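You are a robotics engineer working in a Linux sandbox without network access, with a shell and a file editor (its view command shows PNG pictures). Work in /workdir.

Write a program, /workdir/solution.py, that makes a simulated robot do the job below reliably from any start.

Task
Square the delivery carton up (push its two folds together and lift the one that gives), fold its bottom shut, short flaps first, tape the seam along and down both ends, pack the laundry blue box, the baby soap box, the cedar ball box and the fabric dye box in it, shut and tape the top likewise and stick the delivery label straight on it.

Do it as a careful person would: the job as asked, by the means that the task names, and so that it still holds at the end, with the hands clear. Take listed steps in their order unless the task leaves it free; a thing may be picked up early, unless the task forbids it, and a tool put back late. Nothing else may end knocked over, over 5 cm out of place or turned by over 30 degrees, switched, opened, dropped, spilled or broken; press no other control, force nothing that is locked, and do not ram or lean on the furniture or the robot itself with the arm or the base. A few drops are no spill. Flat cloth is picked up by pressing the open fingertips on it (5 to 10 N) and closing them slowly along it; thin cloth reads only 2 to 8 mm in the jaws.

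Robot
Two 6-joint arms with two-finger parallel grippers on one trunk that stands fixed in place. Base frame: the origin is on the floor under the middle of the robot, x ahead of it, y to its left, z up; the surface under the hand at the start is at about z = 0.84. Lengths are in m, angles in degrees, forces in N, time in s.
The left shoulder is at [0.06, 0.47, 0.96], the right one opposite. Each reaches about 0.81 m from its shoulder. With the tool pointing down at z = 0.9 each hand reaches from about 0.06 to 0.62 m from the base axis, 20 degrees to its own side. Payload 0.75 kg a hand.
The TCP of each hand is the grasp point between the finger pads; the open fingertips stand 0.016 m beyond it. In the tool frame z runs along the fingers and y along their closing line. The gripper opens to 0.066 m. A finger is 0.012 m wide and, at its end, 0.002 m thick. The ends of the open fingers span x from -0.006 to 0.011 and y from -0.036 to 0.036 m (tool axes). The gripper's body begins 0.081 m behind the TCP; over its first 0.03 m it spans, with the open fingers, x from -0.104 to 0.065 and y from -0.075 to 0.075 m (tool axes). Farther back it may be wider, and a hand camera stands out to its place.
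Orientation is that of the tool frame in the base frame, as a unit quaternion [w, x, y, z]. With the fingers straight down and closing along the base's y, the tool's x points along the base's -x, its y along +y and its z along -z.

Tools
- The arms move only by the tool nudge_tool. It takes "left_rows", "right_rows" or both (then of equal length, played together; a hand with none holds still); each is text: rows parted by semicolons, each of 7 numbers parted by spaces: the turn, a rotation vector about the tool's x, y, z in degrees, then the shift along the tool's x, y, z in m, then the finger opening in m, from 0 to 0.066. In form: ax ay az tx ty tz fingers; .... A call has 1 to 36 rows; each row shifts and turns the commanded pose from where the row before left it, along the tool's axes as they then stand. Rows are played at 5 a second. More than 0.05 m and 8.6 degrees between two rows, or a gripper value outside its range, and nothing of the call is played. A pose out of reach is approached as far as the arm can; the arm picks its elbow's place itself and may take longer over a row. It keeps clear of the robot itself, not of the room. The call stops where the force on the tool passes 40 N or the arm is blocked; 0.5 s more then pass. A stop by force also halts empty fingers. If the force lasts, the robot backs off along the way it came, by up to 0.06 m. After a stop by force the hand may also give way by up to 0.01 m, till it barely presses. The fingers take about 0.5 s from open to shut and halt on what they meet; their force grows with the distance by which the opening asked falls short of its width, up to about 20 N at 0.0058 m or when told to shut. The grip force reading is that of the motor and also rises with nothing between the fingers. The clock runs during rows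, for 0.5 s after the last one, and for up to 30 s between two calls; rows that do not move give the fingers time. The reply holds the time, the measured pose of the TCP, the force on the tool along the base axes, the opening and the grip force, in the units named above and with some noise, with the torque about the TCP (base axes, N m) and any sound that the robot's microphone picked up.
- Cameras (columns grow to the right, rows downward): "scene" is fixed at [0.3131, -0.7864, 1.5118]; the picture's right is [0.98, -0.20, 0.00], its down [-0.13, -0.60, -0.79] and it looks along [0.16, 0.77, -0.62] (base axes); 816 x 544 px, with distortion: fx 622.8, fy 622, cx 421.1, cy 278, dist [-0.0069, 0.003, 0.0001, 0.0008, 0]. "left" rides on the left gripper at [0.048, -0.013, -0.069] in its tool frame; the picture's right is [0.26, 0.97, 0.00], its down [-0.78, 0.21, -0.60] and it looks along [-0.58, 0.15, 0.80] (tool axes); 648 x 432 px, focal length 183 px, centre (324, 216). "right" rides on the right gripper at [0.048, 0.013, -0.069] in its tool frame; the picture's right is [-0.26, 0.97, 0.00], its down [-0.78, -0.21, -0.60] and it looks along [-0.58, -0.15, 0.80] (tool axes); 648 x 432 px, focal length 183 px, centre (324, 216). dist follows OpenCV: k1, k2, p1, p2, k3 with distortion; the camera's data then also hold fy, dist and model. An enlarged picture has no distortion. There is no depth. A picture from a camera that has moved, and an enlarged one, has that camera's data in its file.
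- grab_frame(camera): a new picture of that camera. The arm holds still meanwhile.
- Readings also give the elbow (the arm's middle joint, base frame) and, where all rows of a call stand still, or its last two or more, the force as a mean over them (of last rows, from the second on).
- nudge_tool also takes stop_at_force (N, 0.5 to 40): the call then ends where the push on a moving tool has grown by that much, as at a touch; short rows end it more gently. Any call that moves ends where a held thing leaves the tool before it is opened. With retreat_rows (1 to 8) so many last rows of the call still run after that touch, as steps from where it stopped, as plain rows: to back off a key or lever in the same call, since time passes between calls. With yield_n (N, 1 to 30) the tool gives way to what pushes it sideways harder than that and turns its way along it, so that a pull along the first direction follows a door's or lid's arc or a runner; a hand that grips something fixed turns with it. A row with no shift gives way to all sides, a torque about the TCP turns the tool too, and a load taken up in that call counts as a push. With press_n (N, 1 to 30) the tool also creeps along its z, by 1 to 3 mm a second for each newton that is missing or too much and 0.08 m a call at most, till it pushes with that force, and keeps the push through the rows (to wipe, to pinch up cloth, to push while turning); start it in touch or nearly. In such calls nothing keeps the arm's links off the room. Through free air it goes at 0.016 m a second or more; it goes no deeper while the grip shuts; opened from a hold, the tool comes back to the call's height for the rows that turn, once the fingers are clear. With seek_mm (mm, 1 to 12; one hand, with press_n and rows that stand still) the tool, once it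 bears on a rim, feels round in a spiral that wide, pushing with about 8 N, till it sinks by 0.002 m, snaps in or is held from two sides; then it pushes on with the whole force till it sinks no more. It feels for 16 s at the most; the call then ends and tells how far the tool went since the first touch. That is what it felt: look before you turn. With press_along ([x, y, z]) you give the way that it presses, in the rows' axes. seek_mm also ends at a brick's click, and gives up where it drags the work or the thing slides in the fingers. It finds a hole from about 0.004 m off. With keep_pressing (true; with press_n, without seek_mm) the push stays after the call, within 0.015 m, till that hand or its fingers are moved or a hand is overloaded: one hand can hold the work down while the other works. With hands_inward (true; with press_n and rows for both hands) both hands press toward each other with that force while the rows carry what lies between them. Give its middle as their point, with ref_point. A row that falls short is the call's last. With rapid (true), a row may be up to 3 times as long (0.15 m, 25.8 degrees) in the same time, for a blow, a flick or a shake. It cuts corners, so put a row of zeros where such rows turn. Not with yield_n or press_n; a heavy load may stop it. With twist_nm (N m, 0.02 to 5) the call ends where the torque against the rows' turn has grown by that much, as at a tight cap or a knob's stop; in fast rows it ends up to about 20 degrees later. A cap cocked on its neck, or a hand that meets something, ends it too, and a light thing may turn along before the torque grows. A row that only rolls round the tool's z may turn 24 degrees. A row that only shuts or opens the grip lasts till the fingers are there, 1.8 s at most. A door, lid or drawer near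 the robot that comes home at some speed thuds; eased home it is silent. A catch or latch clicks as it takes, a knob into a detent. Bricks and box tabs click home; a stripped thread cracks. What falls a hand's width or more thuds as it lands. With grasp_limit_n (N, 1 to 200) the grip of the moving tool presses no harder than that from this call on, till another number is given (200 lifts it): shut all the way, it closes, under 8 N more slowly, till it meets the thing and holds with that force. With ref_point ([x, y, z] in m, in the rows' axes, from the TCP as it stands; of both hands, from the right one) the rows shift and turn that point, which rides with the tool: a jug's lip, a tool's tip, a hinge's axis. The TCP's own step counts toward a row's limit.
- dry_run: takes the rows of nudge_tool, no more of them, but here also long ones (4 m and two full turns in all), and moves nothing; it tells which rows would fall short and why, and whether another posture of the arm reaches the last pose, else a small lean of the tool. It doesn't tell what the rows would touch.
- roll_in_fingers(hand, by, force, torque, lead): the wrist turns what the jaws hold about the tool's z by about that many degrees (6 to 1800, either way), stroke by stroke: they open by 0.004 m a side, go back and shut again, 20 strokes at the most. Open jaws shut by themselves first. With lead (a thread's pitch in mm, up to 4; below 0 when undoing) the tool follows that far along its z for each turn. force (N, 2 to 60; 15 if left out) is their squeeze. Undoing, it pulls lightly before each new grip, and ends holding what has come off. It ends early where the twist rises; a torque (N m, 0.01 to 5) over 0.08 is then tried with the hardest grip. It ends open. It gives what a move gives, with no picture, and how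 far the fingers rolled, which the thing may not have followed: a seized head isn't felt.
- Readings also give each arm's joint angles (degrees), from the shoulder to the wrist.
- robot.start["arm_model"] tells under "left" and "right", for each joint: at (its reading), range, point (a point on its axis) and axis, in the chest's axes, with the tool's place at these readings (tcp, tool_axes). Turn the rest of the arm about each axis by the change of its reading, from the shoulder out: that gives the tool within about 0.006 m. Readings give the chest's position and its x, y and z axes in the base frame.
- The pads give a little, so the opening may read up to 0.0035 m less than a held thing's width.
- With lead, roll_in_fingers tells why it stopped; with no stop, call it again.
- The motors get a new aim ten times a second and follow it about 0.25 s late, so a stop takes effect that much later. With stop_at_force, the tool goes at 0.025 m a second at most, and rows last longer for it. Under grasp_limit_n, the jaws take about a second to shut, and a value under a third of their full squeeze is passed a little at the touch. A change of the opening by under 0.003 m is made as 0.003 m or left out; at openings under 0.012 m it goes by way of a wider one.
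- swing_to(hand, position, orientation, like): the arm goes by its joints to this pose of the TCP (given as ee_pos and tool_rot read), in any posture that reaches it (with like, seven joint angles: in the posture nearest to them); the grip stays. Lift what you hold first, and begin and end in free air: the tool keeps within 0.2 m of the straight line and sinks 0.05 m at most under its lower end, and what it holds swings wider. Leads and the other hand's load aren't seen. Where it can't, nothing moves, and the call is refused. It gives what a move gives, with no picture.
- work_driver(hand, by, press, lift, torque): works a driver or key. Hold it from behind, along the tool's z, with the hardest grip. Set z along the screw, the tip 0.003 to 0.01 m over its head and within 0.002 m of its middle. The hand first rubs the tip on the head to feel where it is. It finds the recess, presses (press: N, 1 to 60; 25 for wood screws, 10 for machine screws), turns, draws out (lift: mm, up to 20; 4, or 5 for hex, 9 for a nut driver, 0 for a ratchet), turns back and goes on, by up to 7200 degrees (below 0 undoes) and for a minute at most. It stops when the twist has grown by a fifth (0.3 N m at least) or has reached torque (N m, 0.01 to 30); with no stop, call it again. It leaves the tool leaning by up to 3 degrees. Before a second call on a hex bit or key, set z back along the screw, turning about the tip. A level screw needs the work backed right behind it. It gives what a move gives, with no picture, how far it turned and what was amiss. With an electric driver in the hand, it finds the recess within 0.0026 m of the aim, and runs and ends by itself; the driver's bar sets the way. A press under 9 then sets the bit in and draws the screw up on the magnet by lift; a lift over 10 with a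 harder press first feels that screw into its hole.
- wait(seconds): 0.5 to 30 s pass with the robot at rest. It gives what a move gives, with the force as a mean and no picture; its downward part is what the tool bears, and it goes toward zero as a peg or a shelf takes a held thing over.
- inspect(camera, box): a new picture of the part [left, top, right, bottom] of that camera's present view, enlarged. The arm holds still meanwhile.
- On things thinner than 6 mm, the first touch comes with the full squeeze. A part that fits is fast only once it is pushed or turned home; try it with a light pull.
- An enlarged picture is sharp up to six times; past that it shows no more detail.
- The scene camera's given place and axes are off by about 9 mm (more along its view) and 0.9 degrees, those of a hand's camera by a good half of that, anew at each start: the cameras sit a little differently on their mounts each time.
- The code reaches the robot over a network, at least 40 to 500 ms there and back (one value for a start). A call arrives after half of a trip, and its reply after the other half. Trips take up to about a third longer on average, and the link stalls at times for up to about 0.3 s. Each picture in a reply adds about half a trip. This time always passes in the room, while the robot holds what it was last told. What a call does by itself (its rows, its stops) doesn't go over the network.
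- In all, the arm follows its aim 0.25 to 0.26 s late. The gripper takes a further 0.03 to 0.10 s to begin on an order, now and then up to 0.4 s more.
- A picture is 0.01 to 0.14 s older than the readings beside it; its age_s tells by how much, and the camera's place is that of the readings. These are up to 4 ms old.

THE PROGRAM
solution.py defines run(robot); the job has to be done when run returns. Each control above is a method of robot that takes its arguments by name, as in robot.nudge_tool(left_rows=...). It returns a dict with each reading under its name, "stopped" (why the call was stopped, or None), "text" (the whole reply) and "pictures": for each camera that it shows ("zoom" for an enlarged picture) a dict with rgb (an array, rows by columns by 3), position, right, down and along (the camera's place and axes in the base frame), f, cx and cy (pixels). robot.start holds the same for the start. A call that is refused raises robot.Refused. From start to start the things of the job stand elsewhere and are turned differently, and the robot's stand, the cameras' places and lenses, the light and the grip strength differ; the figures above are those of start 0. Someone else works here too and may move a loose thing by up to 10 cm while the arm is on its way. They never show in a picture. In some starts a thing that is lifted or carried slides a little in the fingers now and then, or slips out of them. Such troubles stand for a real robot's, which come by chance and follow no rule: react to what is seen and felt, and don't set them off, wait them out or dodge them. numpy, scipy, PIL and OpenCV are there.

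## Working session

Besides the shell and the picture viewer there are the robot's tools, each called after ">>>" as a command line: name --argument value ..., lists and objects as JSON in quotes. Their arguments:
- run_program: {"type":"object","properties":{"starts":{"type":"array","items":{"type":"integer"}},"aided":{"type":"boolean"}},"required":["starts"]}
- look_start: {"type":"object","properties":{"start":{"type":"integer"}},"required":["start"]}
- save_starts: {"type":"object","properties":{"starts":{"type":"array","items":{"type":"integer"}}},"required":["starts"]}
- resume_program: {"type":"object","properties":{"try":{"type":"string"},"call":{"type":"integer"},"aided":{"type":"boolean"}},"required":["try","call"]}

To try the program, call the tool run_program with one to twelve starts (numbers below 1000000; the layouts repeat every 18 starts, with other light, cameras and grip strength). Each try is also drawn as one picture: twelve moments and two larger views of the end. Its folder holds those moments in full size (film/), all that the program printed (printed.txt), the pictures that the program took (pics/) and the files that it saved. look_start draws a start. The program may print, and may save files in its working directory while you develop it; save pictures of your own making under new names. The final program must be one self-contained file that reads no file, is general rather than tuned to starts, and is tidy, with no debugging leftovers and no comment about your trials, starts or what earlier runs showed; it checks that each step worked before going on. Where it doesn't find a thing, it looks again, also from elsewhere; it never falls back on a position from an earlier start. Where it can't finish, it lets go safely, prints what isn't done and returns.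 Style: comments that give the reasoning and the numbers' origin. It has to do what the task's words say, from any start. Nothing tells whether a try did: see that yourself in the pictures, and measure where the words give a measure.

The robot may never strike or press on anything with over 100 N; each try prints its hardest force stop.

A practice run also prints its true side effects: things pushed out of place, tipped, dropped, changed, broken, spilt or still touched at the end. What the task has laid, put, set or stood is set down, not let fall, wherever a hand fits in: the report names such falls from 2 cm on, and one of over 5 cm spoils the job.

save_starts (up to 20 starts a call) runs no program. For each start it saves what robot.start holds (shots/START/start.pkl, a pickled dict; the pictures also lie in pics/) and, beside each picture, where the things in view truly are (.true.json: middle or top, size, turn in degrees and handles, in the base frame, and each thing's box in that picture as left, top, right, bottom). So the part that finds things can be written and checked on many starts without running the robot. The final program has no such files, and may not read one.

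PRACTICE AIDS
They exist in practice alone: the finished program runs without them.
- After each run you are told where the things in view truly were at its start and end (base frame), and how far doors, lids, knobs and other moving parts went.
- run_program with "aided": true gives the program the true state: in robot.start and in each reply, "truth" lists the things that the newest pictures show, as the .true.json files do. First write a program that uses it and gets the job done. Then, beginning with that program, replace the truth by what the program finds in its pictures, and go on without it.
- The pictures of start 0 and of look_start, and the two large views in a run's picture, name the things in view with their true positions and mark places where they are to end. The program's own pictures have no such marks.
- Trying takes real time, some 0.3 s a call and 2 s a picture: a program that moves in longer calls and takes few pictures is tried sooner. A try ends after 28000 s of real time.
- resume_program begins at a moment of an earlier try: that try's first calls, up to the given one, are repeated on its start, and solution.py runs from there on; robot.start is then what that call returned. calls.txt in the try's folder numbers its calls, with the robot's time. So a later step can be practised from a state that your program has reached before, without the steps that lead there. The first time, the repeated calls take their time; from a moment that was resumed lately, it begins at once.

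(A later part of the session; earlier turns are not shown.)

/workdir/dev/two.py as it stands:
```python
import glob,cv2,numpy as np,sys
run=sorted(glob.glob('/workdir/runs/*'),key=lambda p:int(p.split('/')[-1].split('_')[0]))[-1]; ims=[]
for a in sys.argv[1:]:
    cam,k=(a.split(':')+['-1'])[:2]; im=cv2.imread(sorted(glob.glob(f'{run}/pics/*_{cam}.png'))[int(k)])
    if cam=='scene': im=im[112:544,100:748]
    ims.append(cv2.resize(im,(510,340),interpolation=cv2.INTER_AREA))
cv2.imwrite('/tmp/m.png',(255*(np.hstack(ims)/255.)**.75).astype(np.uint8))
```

>>> resume_program --try "061_start0" --call 97 --aided true

```text
start 0: the program ran to its end; ended at 317 s after 78 calls; force stops 0; side effects: none; picture: runs/073_start0/film.png
truly, at the start (base frame, m): laundry blue box middle [0.439, 0.193, 0.869], turned -89.0 degrees; delivery carton inside top [0.4, -0.115, 0.918], turned -90.0 degrees; baby soap box middle [0.442, 0.083, 0.868], turned -89.0 degrees; cedar ball box middle [0.354, 0.191, 0.87], turned -89.0 degrees; fabric dye box middle [0.357, 0.081, 0.867], turned -89.0 degrees; delivery label middle [0.566, 0.141, 0.926], turned -89.0 degrees; delivery carton left bottom flap middle [0.36, -0.08, 0.848], turned to 0.0 degrees (shut 90.0, open 0.0); goods board middle [0.486, 0.139, 0.845], turned -89.0 degrees; delivery carton front bottom flap middle [0.356, -0.115, 0.842], turned to 0.0 degrees (shut 90.0, open 0.0); delivery carton left wall middle [0.445, -0.08, 0.848], turned to 2.0 degrees (shut 90.0, open 0.0); delivery carton back bottom flap middle [0.356, -0.265, 0.851], turned to 0.0 degrees (shut 90.0, open 0.0); label feeder middle [0.592, 0.142, 0.888], turned -89.0 degrees; delivery carton right bottom flap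 middle [0.36, -0.3, 0.844], turned to -0.0 degrees (shut 90.0, open 0.0); delivery carton back wall middle [0.445, -0.265, 0.851], turned to 178.0 degrees (shut 90.0, open 0.0); delivery carton left top flap middle [0.53, -0.08, 0.848], turned to 0.0 degrees (shut 90.0, open 0.0); delivery carton front top flap middle [0.534, -0.115, 0.842], turned to 0.0 degrees (shut 90.0, open 0.0)
truly, at the end (base frame, m): delivery carton middle [0.443, -0.145, 0.966], turned 125.0 degrees; laundry blue box middle [0.439, 0.193, 0.869], turned -89.0 degrees; delivery carton inside top [0.38, -0.189, 1.011], turned 125.0 degrees; baby soap box middle [0.442, 0.084, 0.868], turned -88.0 degrees; cedar ball box middle [0.354, 0.191, 0.87], turned -89.0 degrees; delivery label middle [0.566, 0.141, 0.926], turned -89.0 degrees; red tape gun middle [0.324, -0.469, 0.88], turned 4.0 degrees; delivery carton left bottom flap middle [0.421, -0.246, 1.013], turned to 90.0 degrees (shut 90.0, open 0.0); delivery carton back bottom flap middle [0.344, -0.206, 1.017], turned to 90.1 degrees (shut 90.0, open 0.0); delivery carton left wall middle [0.441, -0.278, 0.966], turned to 87.4 degrees (shut 90.0, open 0.0); delivery carton back wall middle [0.313, -0.227, 0.966], turned to 92.6 degrees (shut 90.0, open 0.0); delivery carton right wall middle [0.314, -0.094, 0.966], turned to 87.4 degrees (shut 90.0, open 0.0); delivery carton right bottom flap middle [0.334, -0.127, 1.013], turned to 90.0 degrees (shut 90.0, open 0.0); tape gun board middle [0.463, -0.473, 0.845], turned -86.0 degrees; delivery carton front bottom flap middle [0.411, -0.167, 1.017], turned to 90.3 degrees (shut 90.0, open 0.0); delivery carton left top flap middle [0.441, -0.278, 0.882], turned to 1.1 degrees (shut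 90.0, open 0.0)
truly, parts that move: delivery carton left bottom flap turns from 90 (shut) to 0 (open) degrees: 0 at the start, 0 to 90.1 on the way, 90 at the end; delivery carton front bottom flap turns from 90 (shut) to 0 (open) degrees: 0 at the start, 0 to 90.3 on the way, 90.3 at the end; delivery carton left wall turns from 90 (shut) to 0 (open) degrees: 2 at the start, 2 to 87.7 on the way, 87.4 at the end; delivery carton back bottom flap turns from 90 (shut) to 0 (open) degrees: 0 at the start, 0 to 90.3 on the way, 90.1 at the end; delivery carton right bottom flap turns from 90 (shut) to 0 (open) degrees: -0 at the start, -0 to 90.2 on the way, 90 at the end; delivery carton back wall turns from 90 (shut) to 0 (open) degrees: 178 at the start, 92.3 to 178 on the way, 92.6 at the end; delivery carton left top flap turns from 90 (shut) to 0 (open) degrees: 0 at the start, 0 to 1.1 on the way, 1.1 at the end; delivery carton front top flap turns from 90 (shut) to 0 (open) degrees: 0 at the start, 0 to 1.4 on the way, 1.4 at the end
  1  -57] miss [-1 -1  4] st [-1  0  6] piv14
-124 -54 dC [ 1 -6  0] ro [-137    8  -50] rd [-137    0  -52] miss [ 2  0 -1] st [ 0 -1  5] piv14
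-114 -54 dC [ 1 -6  0] ro [-127    7  -52] rd [-122   -1  -42] miss [-1  1 -5] st [0 0 2] piv14 rip
-114 -54 dC [ 1 -6  0] ro [-126    6  -54] rd [-121   -1  -42] miss [ 0  1 -6] st [ 0  1 -2] piv14
-114 -54 dC [ 1 -6  0] ro [-127    6  -59] rd [-120    0  -45] miss [ 1  0 -2] st [ 0  1 -4] piv15
-114 -30 dC [ 1 -6  0] ro [-127    7  -44] rd [-119    3  -29] miss [ 1 -3  6] st [ 1 -1  1] piv15
-114 -9 dC [ 1 -6  0] ro [-128    5  -26] rd [-117   -1   -5] miss [2 1 2] st [3 0 2] piv15
-108 5 dC [ 1 -6  0] ro [-99  -2  12] rd [-109   -2   17] miss [0 2 1] st [0 1 1] piv16
-106 0 dC [ 1 -6  0] ro [-99  -2  13] rd [-104   -2   14] miss [1 2 2] st [1 3 2] piv15 snap, rip
-106 0 dC [ 1 -4  0] ro [-99  -2  13] rd [-102    0   14] miss [0 0 0] st [1 3 2] piv16
-70 0 dC [ 1 -4  0] ro [-67   0  13] rd [-72   2  13] miss [ 3 -2 -2] st [3 1 1] piv15 rip
-30 0 dC [ 1 -4  0] ro [-26  -2  12] rd [-30  -1  12] miss [ 1  1 -1] st [4 2 0] piv15 rip
15 0 dC [ 1 -4  0] ro [23 -2 12] rd [15 -2 14] miss [1 2 1] st [4 3 1] piv15 rip
60 0 dC [ 1 -4  0] ro [70  0 12] rd [63  0 14] miss [0 0 1] st [4 3 2] piv15 rip, rip
106 0 dC [ 1 -4  0] ro [140  -6  -6] rd [121   4   0] miss [-11  -4   0] st [-4  1  2] piv17 rip
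114 5 dC [ 1 -4  0] ro [133  -5  -1] rd [118   3  12] miss [-2 -3  6] st [-2 -2  5] piv17
118 3 dC [ 1 -4  0] ro [136  -9 -10] rd [127  -1   9] miss [0 1 3] st [-2 -1  7] piv17
120 -8 dC [ 1 -4  0] ro [ 178 -103  -24] rd [131   2  -7] miss [ 1 -2  0] st [-1 -2  7] piv5 snap
114 -16 dC [ 1 -4  0] ro [ 164 -106  -27] rd [116  -2  -7] miss [ 0  2 -5] st [-1  0  3] piv5
114 -16 dC [ 1 -4  0] ro [ 163 -106  -26] rd [114  -1  -7] miss [ 0  1 -5] st [-1  1  0] piv5
114 -16 dC [ 1 -4  0] ro [ 165 -102  -32] rd [116   2 -12] miss [ 0 -2  0] st [-1 -1  0] piv5
114 -6 dC [ 1 -4  0] ro [ 165 -101  -24] rd [118   1  -3] miss [-5 -1  1] st [-4 -1  1] piv4
114 -30 dC [ 1 -4  0] ro [ 162 -106  -44] rd [114  -3 -23] miss [ 0  3 -3] st [-4  0 -1] piv5
114 -54 dC [ 1 -4  0] ro [ 161 -104  -70] rd [112   0 -49] miss [ 0  0 -1] st [-4  0 -1] piv5
0 -52 dC [ 1 -4  0] ro [231 -32 -77] rd [ -194  -626 -1018] miss [0 0 0] st [-4  0 -1] piv5
taped n=62 C=[ 0.378 -0.186  0.966] s=124.8 tilt=0 sh=93 up=[90 90 90 90.] dn=[ 1  1 -1 -0.]
       l [ 0. -2.  1.] F17 op0 r [ 0. -0. -5.] F13 op20
gun ([0.324, -0.469, 0.88], 4.0, 0)
saved taped 073_start0 call 79
```

```bash
cd /workdir; python3 dev/two.py left scene
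```

```text
(no output)
```

View /tmp/m.png

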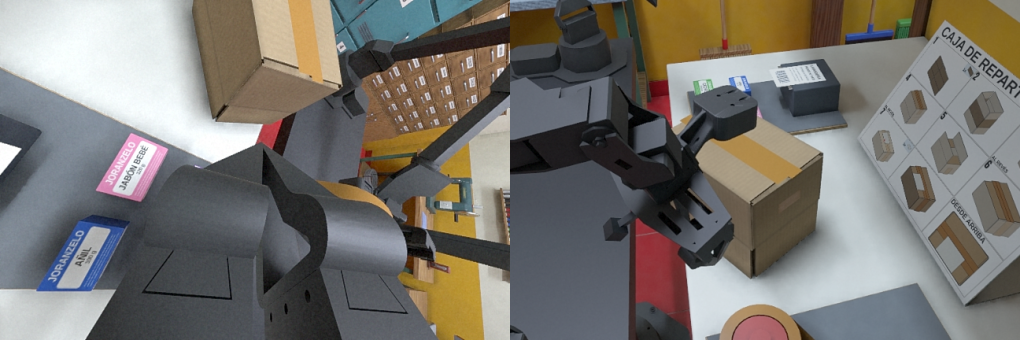

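```bash
cd /workdir && ls -la src dev dev/state && wc -l src/*.py
```

```text
dev:
total 860
drwxr-xr-x 4 agent agent   4096 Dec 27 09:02 .
drwxr-xr-x 8 agent agent   4096 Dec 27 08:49 ..
drwxr-xr-x 2 agent agent   4096 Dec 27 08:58 __pycache__
-rw-r--r-- 1 agent agent   2836 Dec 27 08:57 aid.py
-rw-r--r-- 1 agent agent   1145 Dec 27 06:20 cal1.py
-rw-r--r-- 1 agent agent   2535 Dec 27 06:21 cal2.py
-rw-r--r-- 1 agent agent   2566 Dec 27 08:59 dry.py
-rw-r--r-- 1 agent agent   8087 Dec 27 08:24 h.py
-rw-r--r-- 1 agent agent    739 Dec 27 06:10 kin.py
-rw-r--r-- 1 agent agent   7914 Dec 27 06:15 lib.py
-rw-r--r-- 1 agent agent   1049 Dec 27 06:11 mont.py
-rw-r--r-- 1 agent agent 797514 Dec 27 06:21 obs.pkl
-rw-r--r-- 1 agent agent   1114 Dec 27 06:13 rect.py
-rw-r--r-- 1 agent agent   1718 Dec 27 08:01 search1.py
drwxr-xr-x 2 agent agent   4096 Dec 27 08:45 state
-rw-r--r-- 1 agent agent   1000 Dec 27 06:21 sysid.py
-rw-r--r-- 1 agent agent    452 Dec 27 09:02 two.py
-rw-r--r-- 1 agent agent   5866 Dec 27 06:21 vis.py

dev/state:
total 79544
drwxr-xr-x 2 agent agent    4096 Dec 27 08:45 .
drwxr-xr-x 4 agent agent    4096 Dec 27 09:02 ..
-rw-r--r-- 1 agent agent 2683483 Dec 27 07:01 bent.pkl
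-rw-r--r-- 1 agent agent 2685791 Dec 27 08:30 creased.pkl
-rw-r--r-- 1 agent agent 1357672 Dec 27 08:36 end.pkl
-rw-r--r-- 1 agent agent 2683293 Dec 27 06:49 folds.pkl
-rw-r--r-- 1 agent agent 2684123 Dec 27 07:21 gun1.pkl
-rw-r--r-- 1 agent agent 1352862 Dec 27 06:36 gun_deep.pkl
-rw-r--r-- 1 agent agent 2683365 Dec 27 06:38 gun_hang.pkl
-rw-r--r-- 1 agent agent 1352797 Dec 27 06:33 gun_open.pkl
-rw-r--r-- 1 agent agent 2196128 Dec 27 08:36 half.pkl
-rw-r--r-- 1 agent agent 1353300 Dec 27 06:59 held.pkl
-rw-r--r-- 1 agent agent 2683799 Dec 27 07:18 longs.pkl
-rw-r--r-- 1 agent agent 2683841 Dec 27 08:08 longs120.pkl
-rw-r--r-- 1 agent agent 2683799 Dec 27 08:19 longs120b.pkl
-rw-r--r-- 1 agent agent 1353017 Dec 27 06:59 near.pkl
-rw-r--r-- 1 agent agent 2683547 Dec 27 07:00 pinch.pkl
-rw-r--r-- 1 agent agent 2688144 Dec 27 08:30 ready.pkl
-rw-r--r-- 1 agent agent 2683843 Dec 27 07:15 shorts.pkl
-rw-r--r-- 1 agent agent 2683800 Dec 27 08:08 shorts120.pkl
-rw-r--r-- 1 agent agent 2684020 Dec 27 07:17 shorts2.pkl
-rw-r--r-- 1 agent agent 2683867 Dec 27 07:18 shorts3.pkl
-rw-r--r-- 1 agent agent 2683433 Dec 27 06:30 sq105.pkl
-rw-r--r-- 1 agent agent     471 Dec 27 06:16 sq110.pkl
-rw-r--r-- 1 agent agent 2683389 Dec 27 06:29 sq45.pkl
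-rw-r--r-- 1 agent agent 2683336 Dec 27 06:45 square.pkl
-rw-r--r-- 1 agent agent 2683798 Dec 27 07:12 stood.pkl
-rw-r--r-- 1 agent agent 2683799 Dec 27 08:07 stood120.pkl
-rw-r--r-- 1 agent agent 2192045 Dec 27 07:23 tape1.pkl
-rw-r--r-- 1 agent agent 2683871 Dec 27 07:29 tape2.pkl
-rw-r--r-- 1 agent agent 2678946 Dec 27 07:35 tape3.pkl
-rw-r--r-- 1 agent agent 1353050 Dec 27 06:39 tape_flat.pkl
-rw-r--r-- 1 agent agent 2191680 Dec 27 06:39 tape_flat2.pkl
-rw-r--r-- 1 agent agent 1353030 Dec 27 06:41 tape_flat3.pkl
-rw-r--r-- 1 agent agent 2686286 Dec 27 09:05 taped.pkl
-rw-r--r-- 1 agent agent 1357797 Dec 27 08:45 top.pkl
-rw-r--r-- 1 agent agent 2683480 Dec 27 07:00 turned.pkl
-rw-r--r-- 1 agent agent 2191515 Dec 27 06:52 wedge.pkl

src:
total 64
drwxr-xr-x 3 agent agent  4096 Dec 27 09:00 .
drwxr-xr-x 8 agent agent  4096 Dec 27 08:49 ..
drwxr-xr-x 2 agent agent  4096 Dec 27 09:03 __pycache__
-rw-r--r-- 1 agent agent  4868 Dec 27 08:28 a_geom.py
-rw-r--r-- 1 agent agent 15641 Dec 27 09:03 b_arm.py
-rw-r--r-- 1 agent agent  3731 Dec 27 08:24 c_things.py
-rw-r--r-- 1 agent agent  3957 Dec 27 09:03 d_ways.py
-rw-r--r-- 1 agent agent  4866 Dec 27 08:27 m_close.py
-rw-r--r-- 1 agent agent  9994 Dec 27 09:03 n_tape.py
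  168 src/a_geom.py
  296 src/b_arm.py
   69 src/c_things.py
   75 src/d_ways.py
   95 src/m_close.py
  176 src/n_tape.py
  879 total
```

```bash
cd /workdir && cat src/a_geom.py src/b_arm.py
```

```text
import itertools
import math
import re

import cv2
import numpy as np
from scipy.ndimage import gaussian_filter1d, map_coordinates
from scipy.optimize import least_squares

# ---------------------------------------------------------------- geometry

X, Y, Z = np.eye(3)
EYE = np.eye(3)


class Trouble(Exception):
    """A step could not be done or did not hold."""


def vec(*values):
    return np.array(values, float)


def norm(v):
    return float(np.linalg.norm(v))


def unit(v):
    return np.asarray(v, float) / norm(v)


def sind(a):
    return math.sin(math.radians(a))


def cosd(a):
    return math.cos(math.radians(a))


def wrap(a, period=360.0):
    return (a + period / 2) % period - period / 2


def heading(v):
    return math.degrees(math.atan2(v[1], v[0]))


def turn(rotvec):
    """Rotation matrix of a rotation vector given in degrees."""
    return cv2.Rodrigues(np.radians(np.asarray(rotvec, float)))[0]


def turn_of(R):
    """Rotation vector of a matrix, in degrees."""
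    s = vec(R[2, 1] - R[1, 2], R[0, 2] - R[2, 0], R[1, 0] - R[0, 1]) / 2
    c = (np.trace(R) - 1) / 2
    if c > -0.9:
        return np.degrees(s * (math.atan2(norm(s), c) / norm(s) if norm(s) > 1e-12 else 1.0))
    return np.degrees(cv2.Rodrigues(R)[0].ravel())


def rot_z(a):
    c, s = cosd(a), sind(a)
    return np.array([[c, -s, 0], [s, c, 0], [0, 0, 1.0]])


def rot_y(a):
    c, s = cosd(a), sind(a)
    return np.array([[c, 0, s], [0, 1.0, 0], [-s, 0, c]])


def rot_x(a):
    c, s = cosd(a), sind(a)
    return np.array([[1.0, 0, 0], [0, c, -s], [0, s, c]])


def from_quat(q):
    s = norm(q[1:])
    return turn(np.asarray(q[1:]) / s * 2 * math.degrees(math.atan2(s, q[0]))) if s > 1e-9 else EYE


def to_quat(R):
    v = turn_of(R)
    a = norm(v)
    return [cosd(a / 2)] + [float(c) for c in v / max(a, 1e-9) * sind(a / 2)]


def aim(azimuth, dip, roll=0.0):
    """Tool axes with the fingers toward `azimuth`, `dip` below level; at roll 0 the jaws close level."""
    return rot_z(azimuth) @ rot_y(90 + dip) @ rot_z(roll)


def axes(z, y):
    """Tool axes with the fingers along z, closing as nearly along y as can be."""
    z = unit(z)
    y = unit(y - z * (y @ z))
    return np.column_stack([np.cross(y, z), y, z])


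class Pose:
    """A place p and axes R. `a * b` chains two poses, `a(points)` maps points."""

    def __init__(self, p=(0, 0, 0), R=EYE):
        self.p, self.R = np.asarray(p, float), R

    def __mul__(self, other):
        return Pose(self.p + self.R @ other.p, self.R @ other.R)

    def __call__(self, points):
        return np.asarray(points, float) @ self.R.T + self.p

    def __add__(self, shift):
        return Pose(self.p + shift, self.R)

    def __sub__(self, shift):
        return Pose(self.p - shift, self.R)

    def inv(self):
        return Pose(-self.R.T @ self.p, self.R.T)

    def ahead(self, distance):
        return self + self.R[:, 2] * distance

    def turned(self, rotvec, about):
        R = turn(rotvec)
        return Pose(about + R @ (self.p - about), R @ self.R)

    def toward(self, other, share):
        return Pose(self.p + (other.p - self.p) * share, self.R @ turn(turn_of(self.R.T @ other.R) * share))


CORNERS = np.array(list(itertools.product((-1, 1), repeat=3)), float)
EDGES = [(a, b) for a in range(8) for b in range(a + 1, 8) if np.abs(CORNERS[a] - CORNERS[b]).sum() == 2]


def block(centre, size, R=EYE):
    """The eight corners of a cuboid; things are modelled as arrays of these."""
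    return np.asarray(centre, float) + (CORNERS * np.asarray(size) / 2) @ R.T


def span(x, y, z):
    return block([np.mean(x), np.mean(y), np.mean(z)], [x[1] - x[0], y[1] - y[0], z[1] - z[0]])


def half_axes(blocks):
    return np.stack([blocks[:, 4] - blocks[:, 0], blocks[:, 2] - blocks[:, 0], blocks[:, 1] - blocks[:, 0]], 1) / 2


def ray_hits(origin, points, blocks, limit=np.inf):
    """Whether each ray from origin through a point meets a block within `limit` times its length."""
    if not len(blocks) or not len(points):
        return np.zeros(len(points), bool)
    E = half_axes(blocks)
    E = E / (E * E).sum(2, keepdims=True)
    start = np.einsum('bij,bj->bi', E, origin - blocks.mean(1))[:, None]
    step = (points - origin) @ E.transpose(0, 2, 1)
    step = np.where(np.abs(step) < 1e-9, 1e-9, step)
    t0, t1 = (-1 - start) / step, (1 - start) / step
    near, far = np.minimum(t0, t1).max(2), np.maximum(t0, t1).min(2)
    return ((near < far) & (far > 0) & (near < limit)).any(0)


def distances(points, blocks):
    """Signed distance of every point from every block: an array of blocks by points."""
    E = half_axes(blocks)
    half = np.linalg.norm(E, axis=2)
    d = np.abs((points[None] - blocks.mean(1)[:, None]) @ (E / half[..., None]).transpose(0, 2, 1)) - half[:, None]
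    return np.linalg.norm(np.maximum(d, 0), axis=2) + np.minimum(d.max(2), 0)
from a_geom import *
# ---------------------------------------------------------------- the arms

# Link lengths and joint ranges as robot.start["arm_model"] gives them, taken back to all joints at zero.
UPPER_ARM, FOREARM, HAND = vec(0.0595, 0, 0.3), 0.3, 0.2
JOINT_LOW, JOINT_HIGH = vec(-175, -104, 2, -175, -105, -175), vec(175, 70, 178, 175, 126, 175)
LINKS = ((rot_z, 2, 0 * X), (rot_y, 1, 0 * X), (rot_y, 1, UPPER_ARM), (rot_z, 2, 0.2 * Z), (rot_y, 1, 0.1 * Z),
         (rot_z, 2, 0.07 * Z))
# Mass (kg) and its centre for the links after the waist: typical for an arm of this build.
MASSES = ((1, 0.80, vec(0.02, 0, 0.227)), (2, 0.39, 0.105 * Z), (3, 0.27, 0.05 * Z), (4, 0.13, 0.047 * Z),
          (5, 0.60, vec(-0.015, 0, 0.045)))
# A joint rests off its command by SAG per N m of weight, and trails it by STICK plus DRAG per N m
# (degrees, fitted to the readings against the commands).
SAG = vec(0.31, 0.22, 0.12, 0.55, 0.25, 0.3)
STICK = vec(0.16, 0.50, 0.35, 0.22, 0.26, 0.19)
DRAG = vec(0, 0.10, 0.04, 0, 0, 0)
OPEN = 0.066
TIP = 0.016  # the fingertips stand this far beyond the TCP
# Beyond this distance from shoulder to wrist, the joints' friction alone reads as 40 N and stops the arm.
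REACH = 0.555


def tip(point, R):
    """The tool's pose that puts the fingertips at a point."""
    return Pose(point - R[:, 2] * TIP, R)


def finger_points(opening, steps=1):
    """Points on both fingers in tool axes: 12 mm wide at the tip, 52 mm wide and 20 mm thick at the root."""
    profile = ((TIP, 0.006, 0, 0.002), (0.006, 0.009, 0.001, 0.007), (-0.006, 0.013, 0.002, 0.012),
               (-0.02, 0.017, 0.004, 0.018), (-0.035, 0.021, 0.005, 0.024), (-0.05, 0.027, 0.007, 0.027),
               (-0.07, 0.021, 0.007, 0.027))
    rings = np.array([[(0.002 + sx * wide, sy * (opening / 2 + y), z) for y in (inner, outer) for sx in (-1, 0, 1)
                       for sy in (-1, 1)] for z, wide, inner, outer in profile])
    return np.concatenate([np.linspace(a, b, steps + 1)[1:] for a, b in zip(rings, rings[1:])] + [rings[:1]]).reshape(-1, 3)


# The finger rail, the motor, the camera block on its bracket, and the wrist (tool axes, measured in pictures).
HAND_BLOCKS = np.array([span((-0.025, 0.027), (-0.075, 0.075), (-0.097, -0.072)),
                        span((-0.038, 0.015), (-0.035, 0.035), (-0.13, -0.08)),
                        span((-0.07, -0.035), (-0.02, 0.02), (-0.132, -0.108)),
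                        span((-0.107, -0.064), (-0.023, 0.023), (-0.135, -0.09)),
                        span((-0.025, 0.025), (-0.03, 0.03), (-0.2, -0.13))])


def edge_points(blocks, step=0.018):
    points = []
    for B in blocks:
        for a, b in EDGES:
            points += list(np.linspace(B[a], B[b], 2 + int(norm(B[a] - B[b]) / step)))
    return np.unique(np.round(points, 5), axis=0)


def rod(a, b, width):
    along = unit(b - a)
    return block((a + b) / 2, (width, width, norm(b - a)), axes(along, X if abs(along[0]) < 0.9 else Y))


class Arm:
    """One arm. Poses and joint angles here are true ones; `error` is what the motors' readings lack."""

    def __init__(self, name):
        self.name = name
        self.side = 1 if name == 'left' else -1
        self.shoulder = vec(0.06, 0.47 * self.side, 0.96)
        self.signs = vec(-self.side, 1, 1, -self.side, 1, -self.side)  # the left arm's roll joints count backward
        self.error = np.zeros(6)
        self.mount = np.zeros(6)  # the hand camera's shift (mm) and turn (degrees) on its mount
        stalk = span((0.025, 0.064), (-0.013 * self.side - 0.012, -0.013 * self.side + 0.012), (-0.088, -0.064))
        self.blocks = np.concatenate([HAND_BLOCKS, [stalk]])
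        self.body = edge_points(self.blocks)
        self.load = None  # (mass, centre in tool axes) of what is carried
        self.grip = OPEN
        self.trail = np.zeros(6)  # per joint, from -1 to 1: the way it last moved
        self.trim = np.zeros(6)  # what the model of sag and friction lacks at the present place
        self.read = self.q = self.pose = self.force = self.opening = self.goal = self.q_goal = self.sent = None

    def frames(self, q):
        """Each joint's point, the axes after it and its own axis; and the tool's pose."""
        p, R, joints = self.shoulder, EYE, []
        for angle, (rot, axis, offset) in zip(q, LINKS):
            p = p + R @ offset
            R = R @ rot(angle)
            joints.append((p, R, R[:, axis]))
        return joints, Pose(p + R[:, 2] * (HAND - 0.07), R)

    def forward(self, q):
        return self.frames(q)[1]

    def stretch(self, pose):
        """Distance from shoulder to wrist; the arm is straight at 0.606 m."""
        return norm(pose.p - pose.R[:, 2] * HAND - self.shoulder)

    def postures(self, pose, margin=0.0):
        """The joint angles that give this pose, elbow up: none, one or two."""
        w = pose.p - pose.R[:, 2] * HAND - self.shoulder
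        upper = norm(UPPER_ARM)
        c = (w @ w - upper ** 2 - FOREARM ** 2) / (2 * upper * FOREARM)
        if abs(c) > 1:
            return []
        bend, crank = math.acos(c), math.atan2(UPPER_ARM[0], UPPER_ARM[2])
        lean = math.atan2(math.hypot(w[0], w[1]), w[2]) - math.atan2(FOREARM * math.sin(bend), upper + FOREARM * c)
        arm = np.degrees([math.atan2(w[1], w[0]), lean - crank, bend + crank])
        M = (rot_z(arm[0]) @ rot_y(arm[1] + arm[2])).T @ pose.R
        found = [np.r_[arm, np.degrees([math.atan2(s * M[1, 2], s * M[0, 2]),
                                        math.atan2(s * math.hypot(M[0, 2], M[1, 2]), M[2, 2]),
                                        math.atan2(s * M[2, 1], -s * M[2, 0])])] for s in (1, -1)]
        return [q for q in found if (q - self.error > JOINT_LOW + margin).all()
                and (q - self.error < JOINT_HIGH - margin).all()]

    def posture(self, pose, like):
        return min(self.postures(pose, 1.0), key=lambda q: np.abs(q - like).sum(), default=None)

    def weight(self, q):
        """The torque of gravity about each joint."""
        joints, tool = self.frames(q)
        masses = [(link, mass, joints[link][0] + joints[link][1] @ centre) for link, mass, centre in MASSES]
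        if self.load:
            masses.append((5, self.load[0], tool(self.load[1])))
        return vec(*[sum(9.81 * mass * (axis[1] * (at[0] - p[0]) - axis[0] * (at[1] - p[1]))
                         for link, mass, at in masses if link >= j) for j, (p, _, axis) in enumerate(joints)])

    def command(self, q):
        """The pose to command so that the arm truly comes to q, against its sag and friction."""
        torque = self.weight(q)
        return self.forward(q - self.error - SAG * torque + self.trail * (STICK + DRAG * np.abs(torque)) + self.trim)

    def pressing(self, pose, force):
        """The pose to aim for so that the fingertips, kept at `pose` by what they touch, push with `force`."""
        q = self.posture(pose, self.q_goal)
        if q is None:
            return pose
        at = pose.ahead(TIP).p
        return self.forward(q + SAG * vec(*[axis @ np.cross(at - p, force) for p, _, axis in self.frames(q)[0]]))

    def points(self, pose, opening=None, fingers=True):
        tips = finger_points(self.grip if opening is None else opening)
        return pose(np.concatenate([self.body, tips]) if fingers else self.body)

    def limbs(self, q):
        """Upper arm, forearm and wrist housing as blocks."""
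        joints = self.frames(q)[0]
        elbow, wrist, R = joints[2][0], joints[4][0], joints[3][1]
        return np.array([rod(self.shoulder, elbow, 0.07), rod(elbow, wrist, 0.055),
                         block(wrist + R @ vec(0, 0, -0.015), (0.075, 0.085, 0.09), R)])

    def solid(self, q, opening=None):
        """The whole arm as blocks."""
        half = (self.grip if opening is None else opening) / 2
        fingers = [span((0.002 - wide, 0.002 + wide), sorted((s * (half + inner), s * (half + outer))), z)
                   for s in (-1, 1) for wide, inner, outer, z in ((0.011, 0, 0.009, (0, TIP)),
                                                                  (0.019, 0.002, 0.02, (-0.028, 0)),
                                                                  (0.027, 0.004, 0.027, (-0.072, -0.028)))]
        return np.concatenate([self.limbs(q), self.forward(q)(np.concatenate([self.blocks, fingers]))])


class Rig:
    """Both arms, driven in true poses."""

    def __init__(self, robot):
        self.robot = robot
        self.left, self.right = self.arms = Arm('left'), Arm('right')
        self.reply = None
        self.take(robot.start)
        for arm in self.arms:
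            arm.grip = arm.opening
            self.adopt(arm)

    def take(self, reply):
        self.reply = reply
        for arm in self.arms:
            if arm.name + '_ee_pos' in reply:
                angles = reply[arm.name + '_joint angles']
                arm.read = vec(*angles[:2], *angles[3:]) * arm.signs
                arm.told = Pose(reply[arm.name + '_ee_pos'], from_quat(reply[arm.name + '_tool_rot']))
                arm.force = vec(*reply.get(arm.name + '_mean force', reply[arm.name + '_contact_force']))
                arm.opening = reply[arm.name + '_opening']
            arm.q = arm.read + arm.error
            arm.pose = arm.forward(arm.q) + (arm.told.p - arm.forward(arm.read).p)
        return reply

    def adopt(self, arm):
        """After a stop the command is not known; it is taken to be the one that holds the arm where it is."""
        arm.trail, arm.trim = np.zeros(6), np.zeros(6)
        arm.goal, arm.q_goal, arm.sent = arm.pose, arm.q, arm.command(arm.q)

    def swing(self, arm, q):
        """Go straight by the joints to a posture, through free air."""
        trail, arm.trail, arm.trim = arm.trail, np.clip((q - arm.q) / 2, -1, 1), np.zeros(6)
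        sent, angles = arm.command(q), [float(a) for a in (q - arm.error) * arm.signs]
        try:
            reply = self.take(self.robot.swing_to(hand=arm.name, position=[float(c) for c in sent.p],
                                                  orientation=to_quat(sent.R), like=angles[:2] + [0.0] + angles[2:]))
        except self.robot.Refused:
            arm.trail = trail
            return self.follow({arm: np.linspace(arm.q_goal, q, 2 + int(np.abs(q - arm.q_goal).max() / 5))[1:]})
        arm.goal, arm.q_goal, arm.sent = arm.forward(q), q, sent
        if reply['stopped']:
            self.adopt(arm)
            raise Trouble(f'the {arm.name} arm was stopped on its way: {reply["stopped"]}')

    def rows(self, arm, pose, grip):
        """The rows of nudge_tool that take an arm on to a true pose, or to a posture."""
        q, pose = (arm.posture(pose, arm.q_goal), pose) if isinstance(pose, Pose) else (pose, arm.forward(pose))
        if q is None or np.abs(q - arm.q_goal).max() > 60:
            raise Trouble(f'the {arm.name} hand cannot reach {pose.p.round(3)}')
        step = q - arm.q_goal
        arm.trail = np.clip(arm.trail + step / 0.12, -1, 1)
        arm.trim = arm.trim * math.exp(-np.abs(step).max() / 25)
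        sent = arm.command(q)
        local = arm.sent.inv() * sent
        arm.goal, arm.q_goal, arm.sent, arm.grip = pose, q, sent, grip
        spin = turn_of(local.R)
        parts = math.ceil(max(norm(local.p) / 0.048, norm(spin) / 8.3, 1e-6))
        return ['%.4f %.4f %.4f %.6f %.6f %.6f %.4f' % (*spin / parts, *turn(-spin * k / parts) @ local.p / parts, grip)
                for k in range(parts)]

    def move(self, ways, speed=0.12, spin=30.0, hold=0, **options):
        """Move each arm through its list of poses, the arms' legs in step. A number in a list sets the jaws."""
        ways = {arm: way if isinstance(way, list) else [way] for arm, way in ways.items()}
        state = {arm: (arm.goal, arm.grip) for arm in ways}
        paths = {arm: [] for arm in ways}
        for leg in range(max(map(len, ways.values()))):
            ends, count = {}, 1
            for arm, way in ways.items():
                item = way[min(leg, len(way) - 1)]
                pose, grip = state[arm]
                ends[arm] = (item if isinstance(item, tuple) else (item, grip) if isinstance(item, Pose)
                             else (pose, item))
                step = pose.inv() * ends[arm][0]
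                count = max(count, math.ceil(5 * max(norm(step.p) / speed, norm(turn_of(step.R)) / spin) - 1e-6),
                            3 if ends[arm][1] != grip else 1)
            for arm in ways:
                paths[arm] += [(state[arm][0].toward(ends[arm][0], k / count), ends[arm][1])
                               for k in range(1, count + 1)]
            state = ends
        steps = [{arm: paths[arm][k] for arm in ways} for k in range(len(paths[next(iter(ways))]))]
        steps += steps[-1:] * hold
        for _ in range(4):
            done, stop = self.play(steps, options)
            if not stop:
                return
            # A flap that slides off a finger is also told as a held thing leaving; that is no reason to end.
            if 'left the tool' not in stop or any(arm.load for arm in ways):
                break
            steps = steps[done:]
        raise Trouble(f'a move was stopped: {stop}')

    def follow(self, ways, **options):
        """Play postures, one a row: for ways on which a wrist goes straight, where poses would be ambiguous."""
        stop = self.play([{arm: (q, arm.grip) for arm, q in zip(ways, postures)} for postures in zip(*ways.values())],
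                         options)[1]
        if stop:
            raise Trouble(f'a move was stopped: {stop}')

    def play(self, steps, options):
        """Send the steps, 36 rows a call. Returns how many were done, and why the rest was not."""
        arms = list(steps[0])
        saved = [dict(vars(arm)) for arm in arms]
        rows, owner = {arm: [] for arm in arms}, []
        try:
            for index, step in enumerate(steps):
                some = {arm: self.rows(arm, *step[arm]) for arm in arms}
                count = max(map(len, some.values()))
                owner += [index] * count
                for arm in arms:
                    rows[arm] += some[arm] + ['0 0 0 0 0 0 %.4f' % arm.grip] * (count - len(some[arm]))
        except Trouble:
            for arm, state in zip(arms, saved):
                vars(arm).update(state)
            raise
        for first in range(0, len(owner), 36):
            text = {arm.name + '_rows': '; '.join(rows[arm][first:first + 36]) for arm in arms}
            stop = self.take(self.robot.nudge_tool(**text, **options))['stopped']
            if stop:
                row = re.search(r'row (\d+)', stop)
                done = owner[min(first + (int(row[1]) - 1 if row else 0), len(owner) - 1)]
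                for arm in arms:
                    self.adopt(arm)
                    arm.grip = steps[done][arm][1]
                return done, stop
        return len(steps), None

    def settle(self, *arms, within=0.0012, tries=3):
        """In free air: take out what the readings still lack of the goal."""
        for _ in range(tries):
            off = [arm for arm in arms if norm(arm.goal.p - arm.pose.p) > within]
            if not off:
                return
            for arm in off:
                lack = arm.q_goal - arm.q
                lack = np.where(np.abs(lack) > 0.07, np.clip(lack, -2, 2), 0)
                onward = lack * arm.trail > 0.5 * np.abs(lack)
                arm.trim = arm.trim + np.where(onward, lack, 0)
                arm.trail = np.where(lack != 0, np.sign(lack), arm.trail)
            self.move({arm: arm.goal for arm in off})
```

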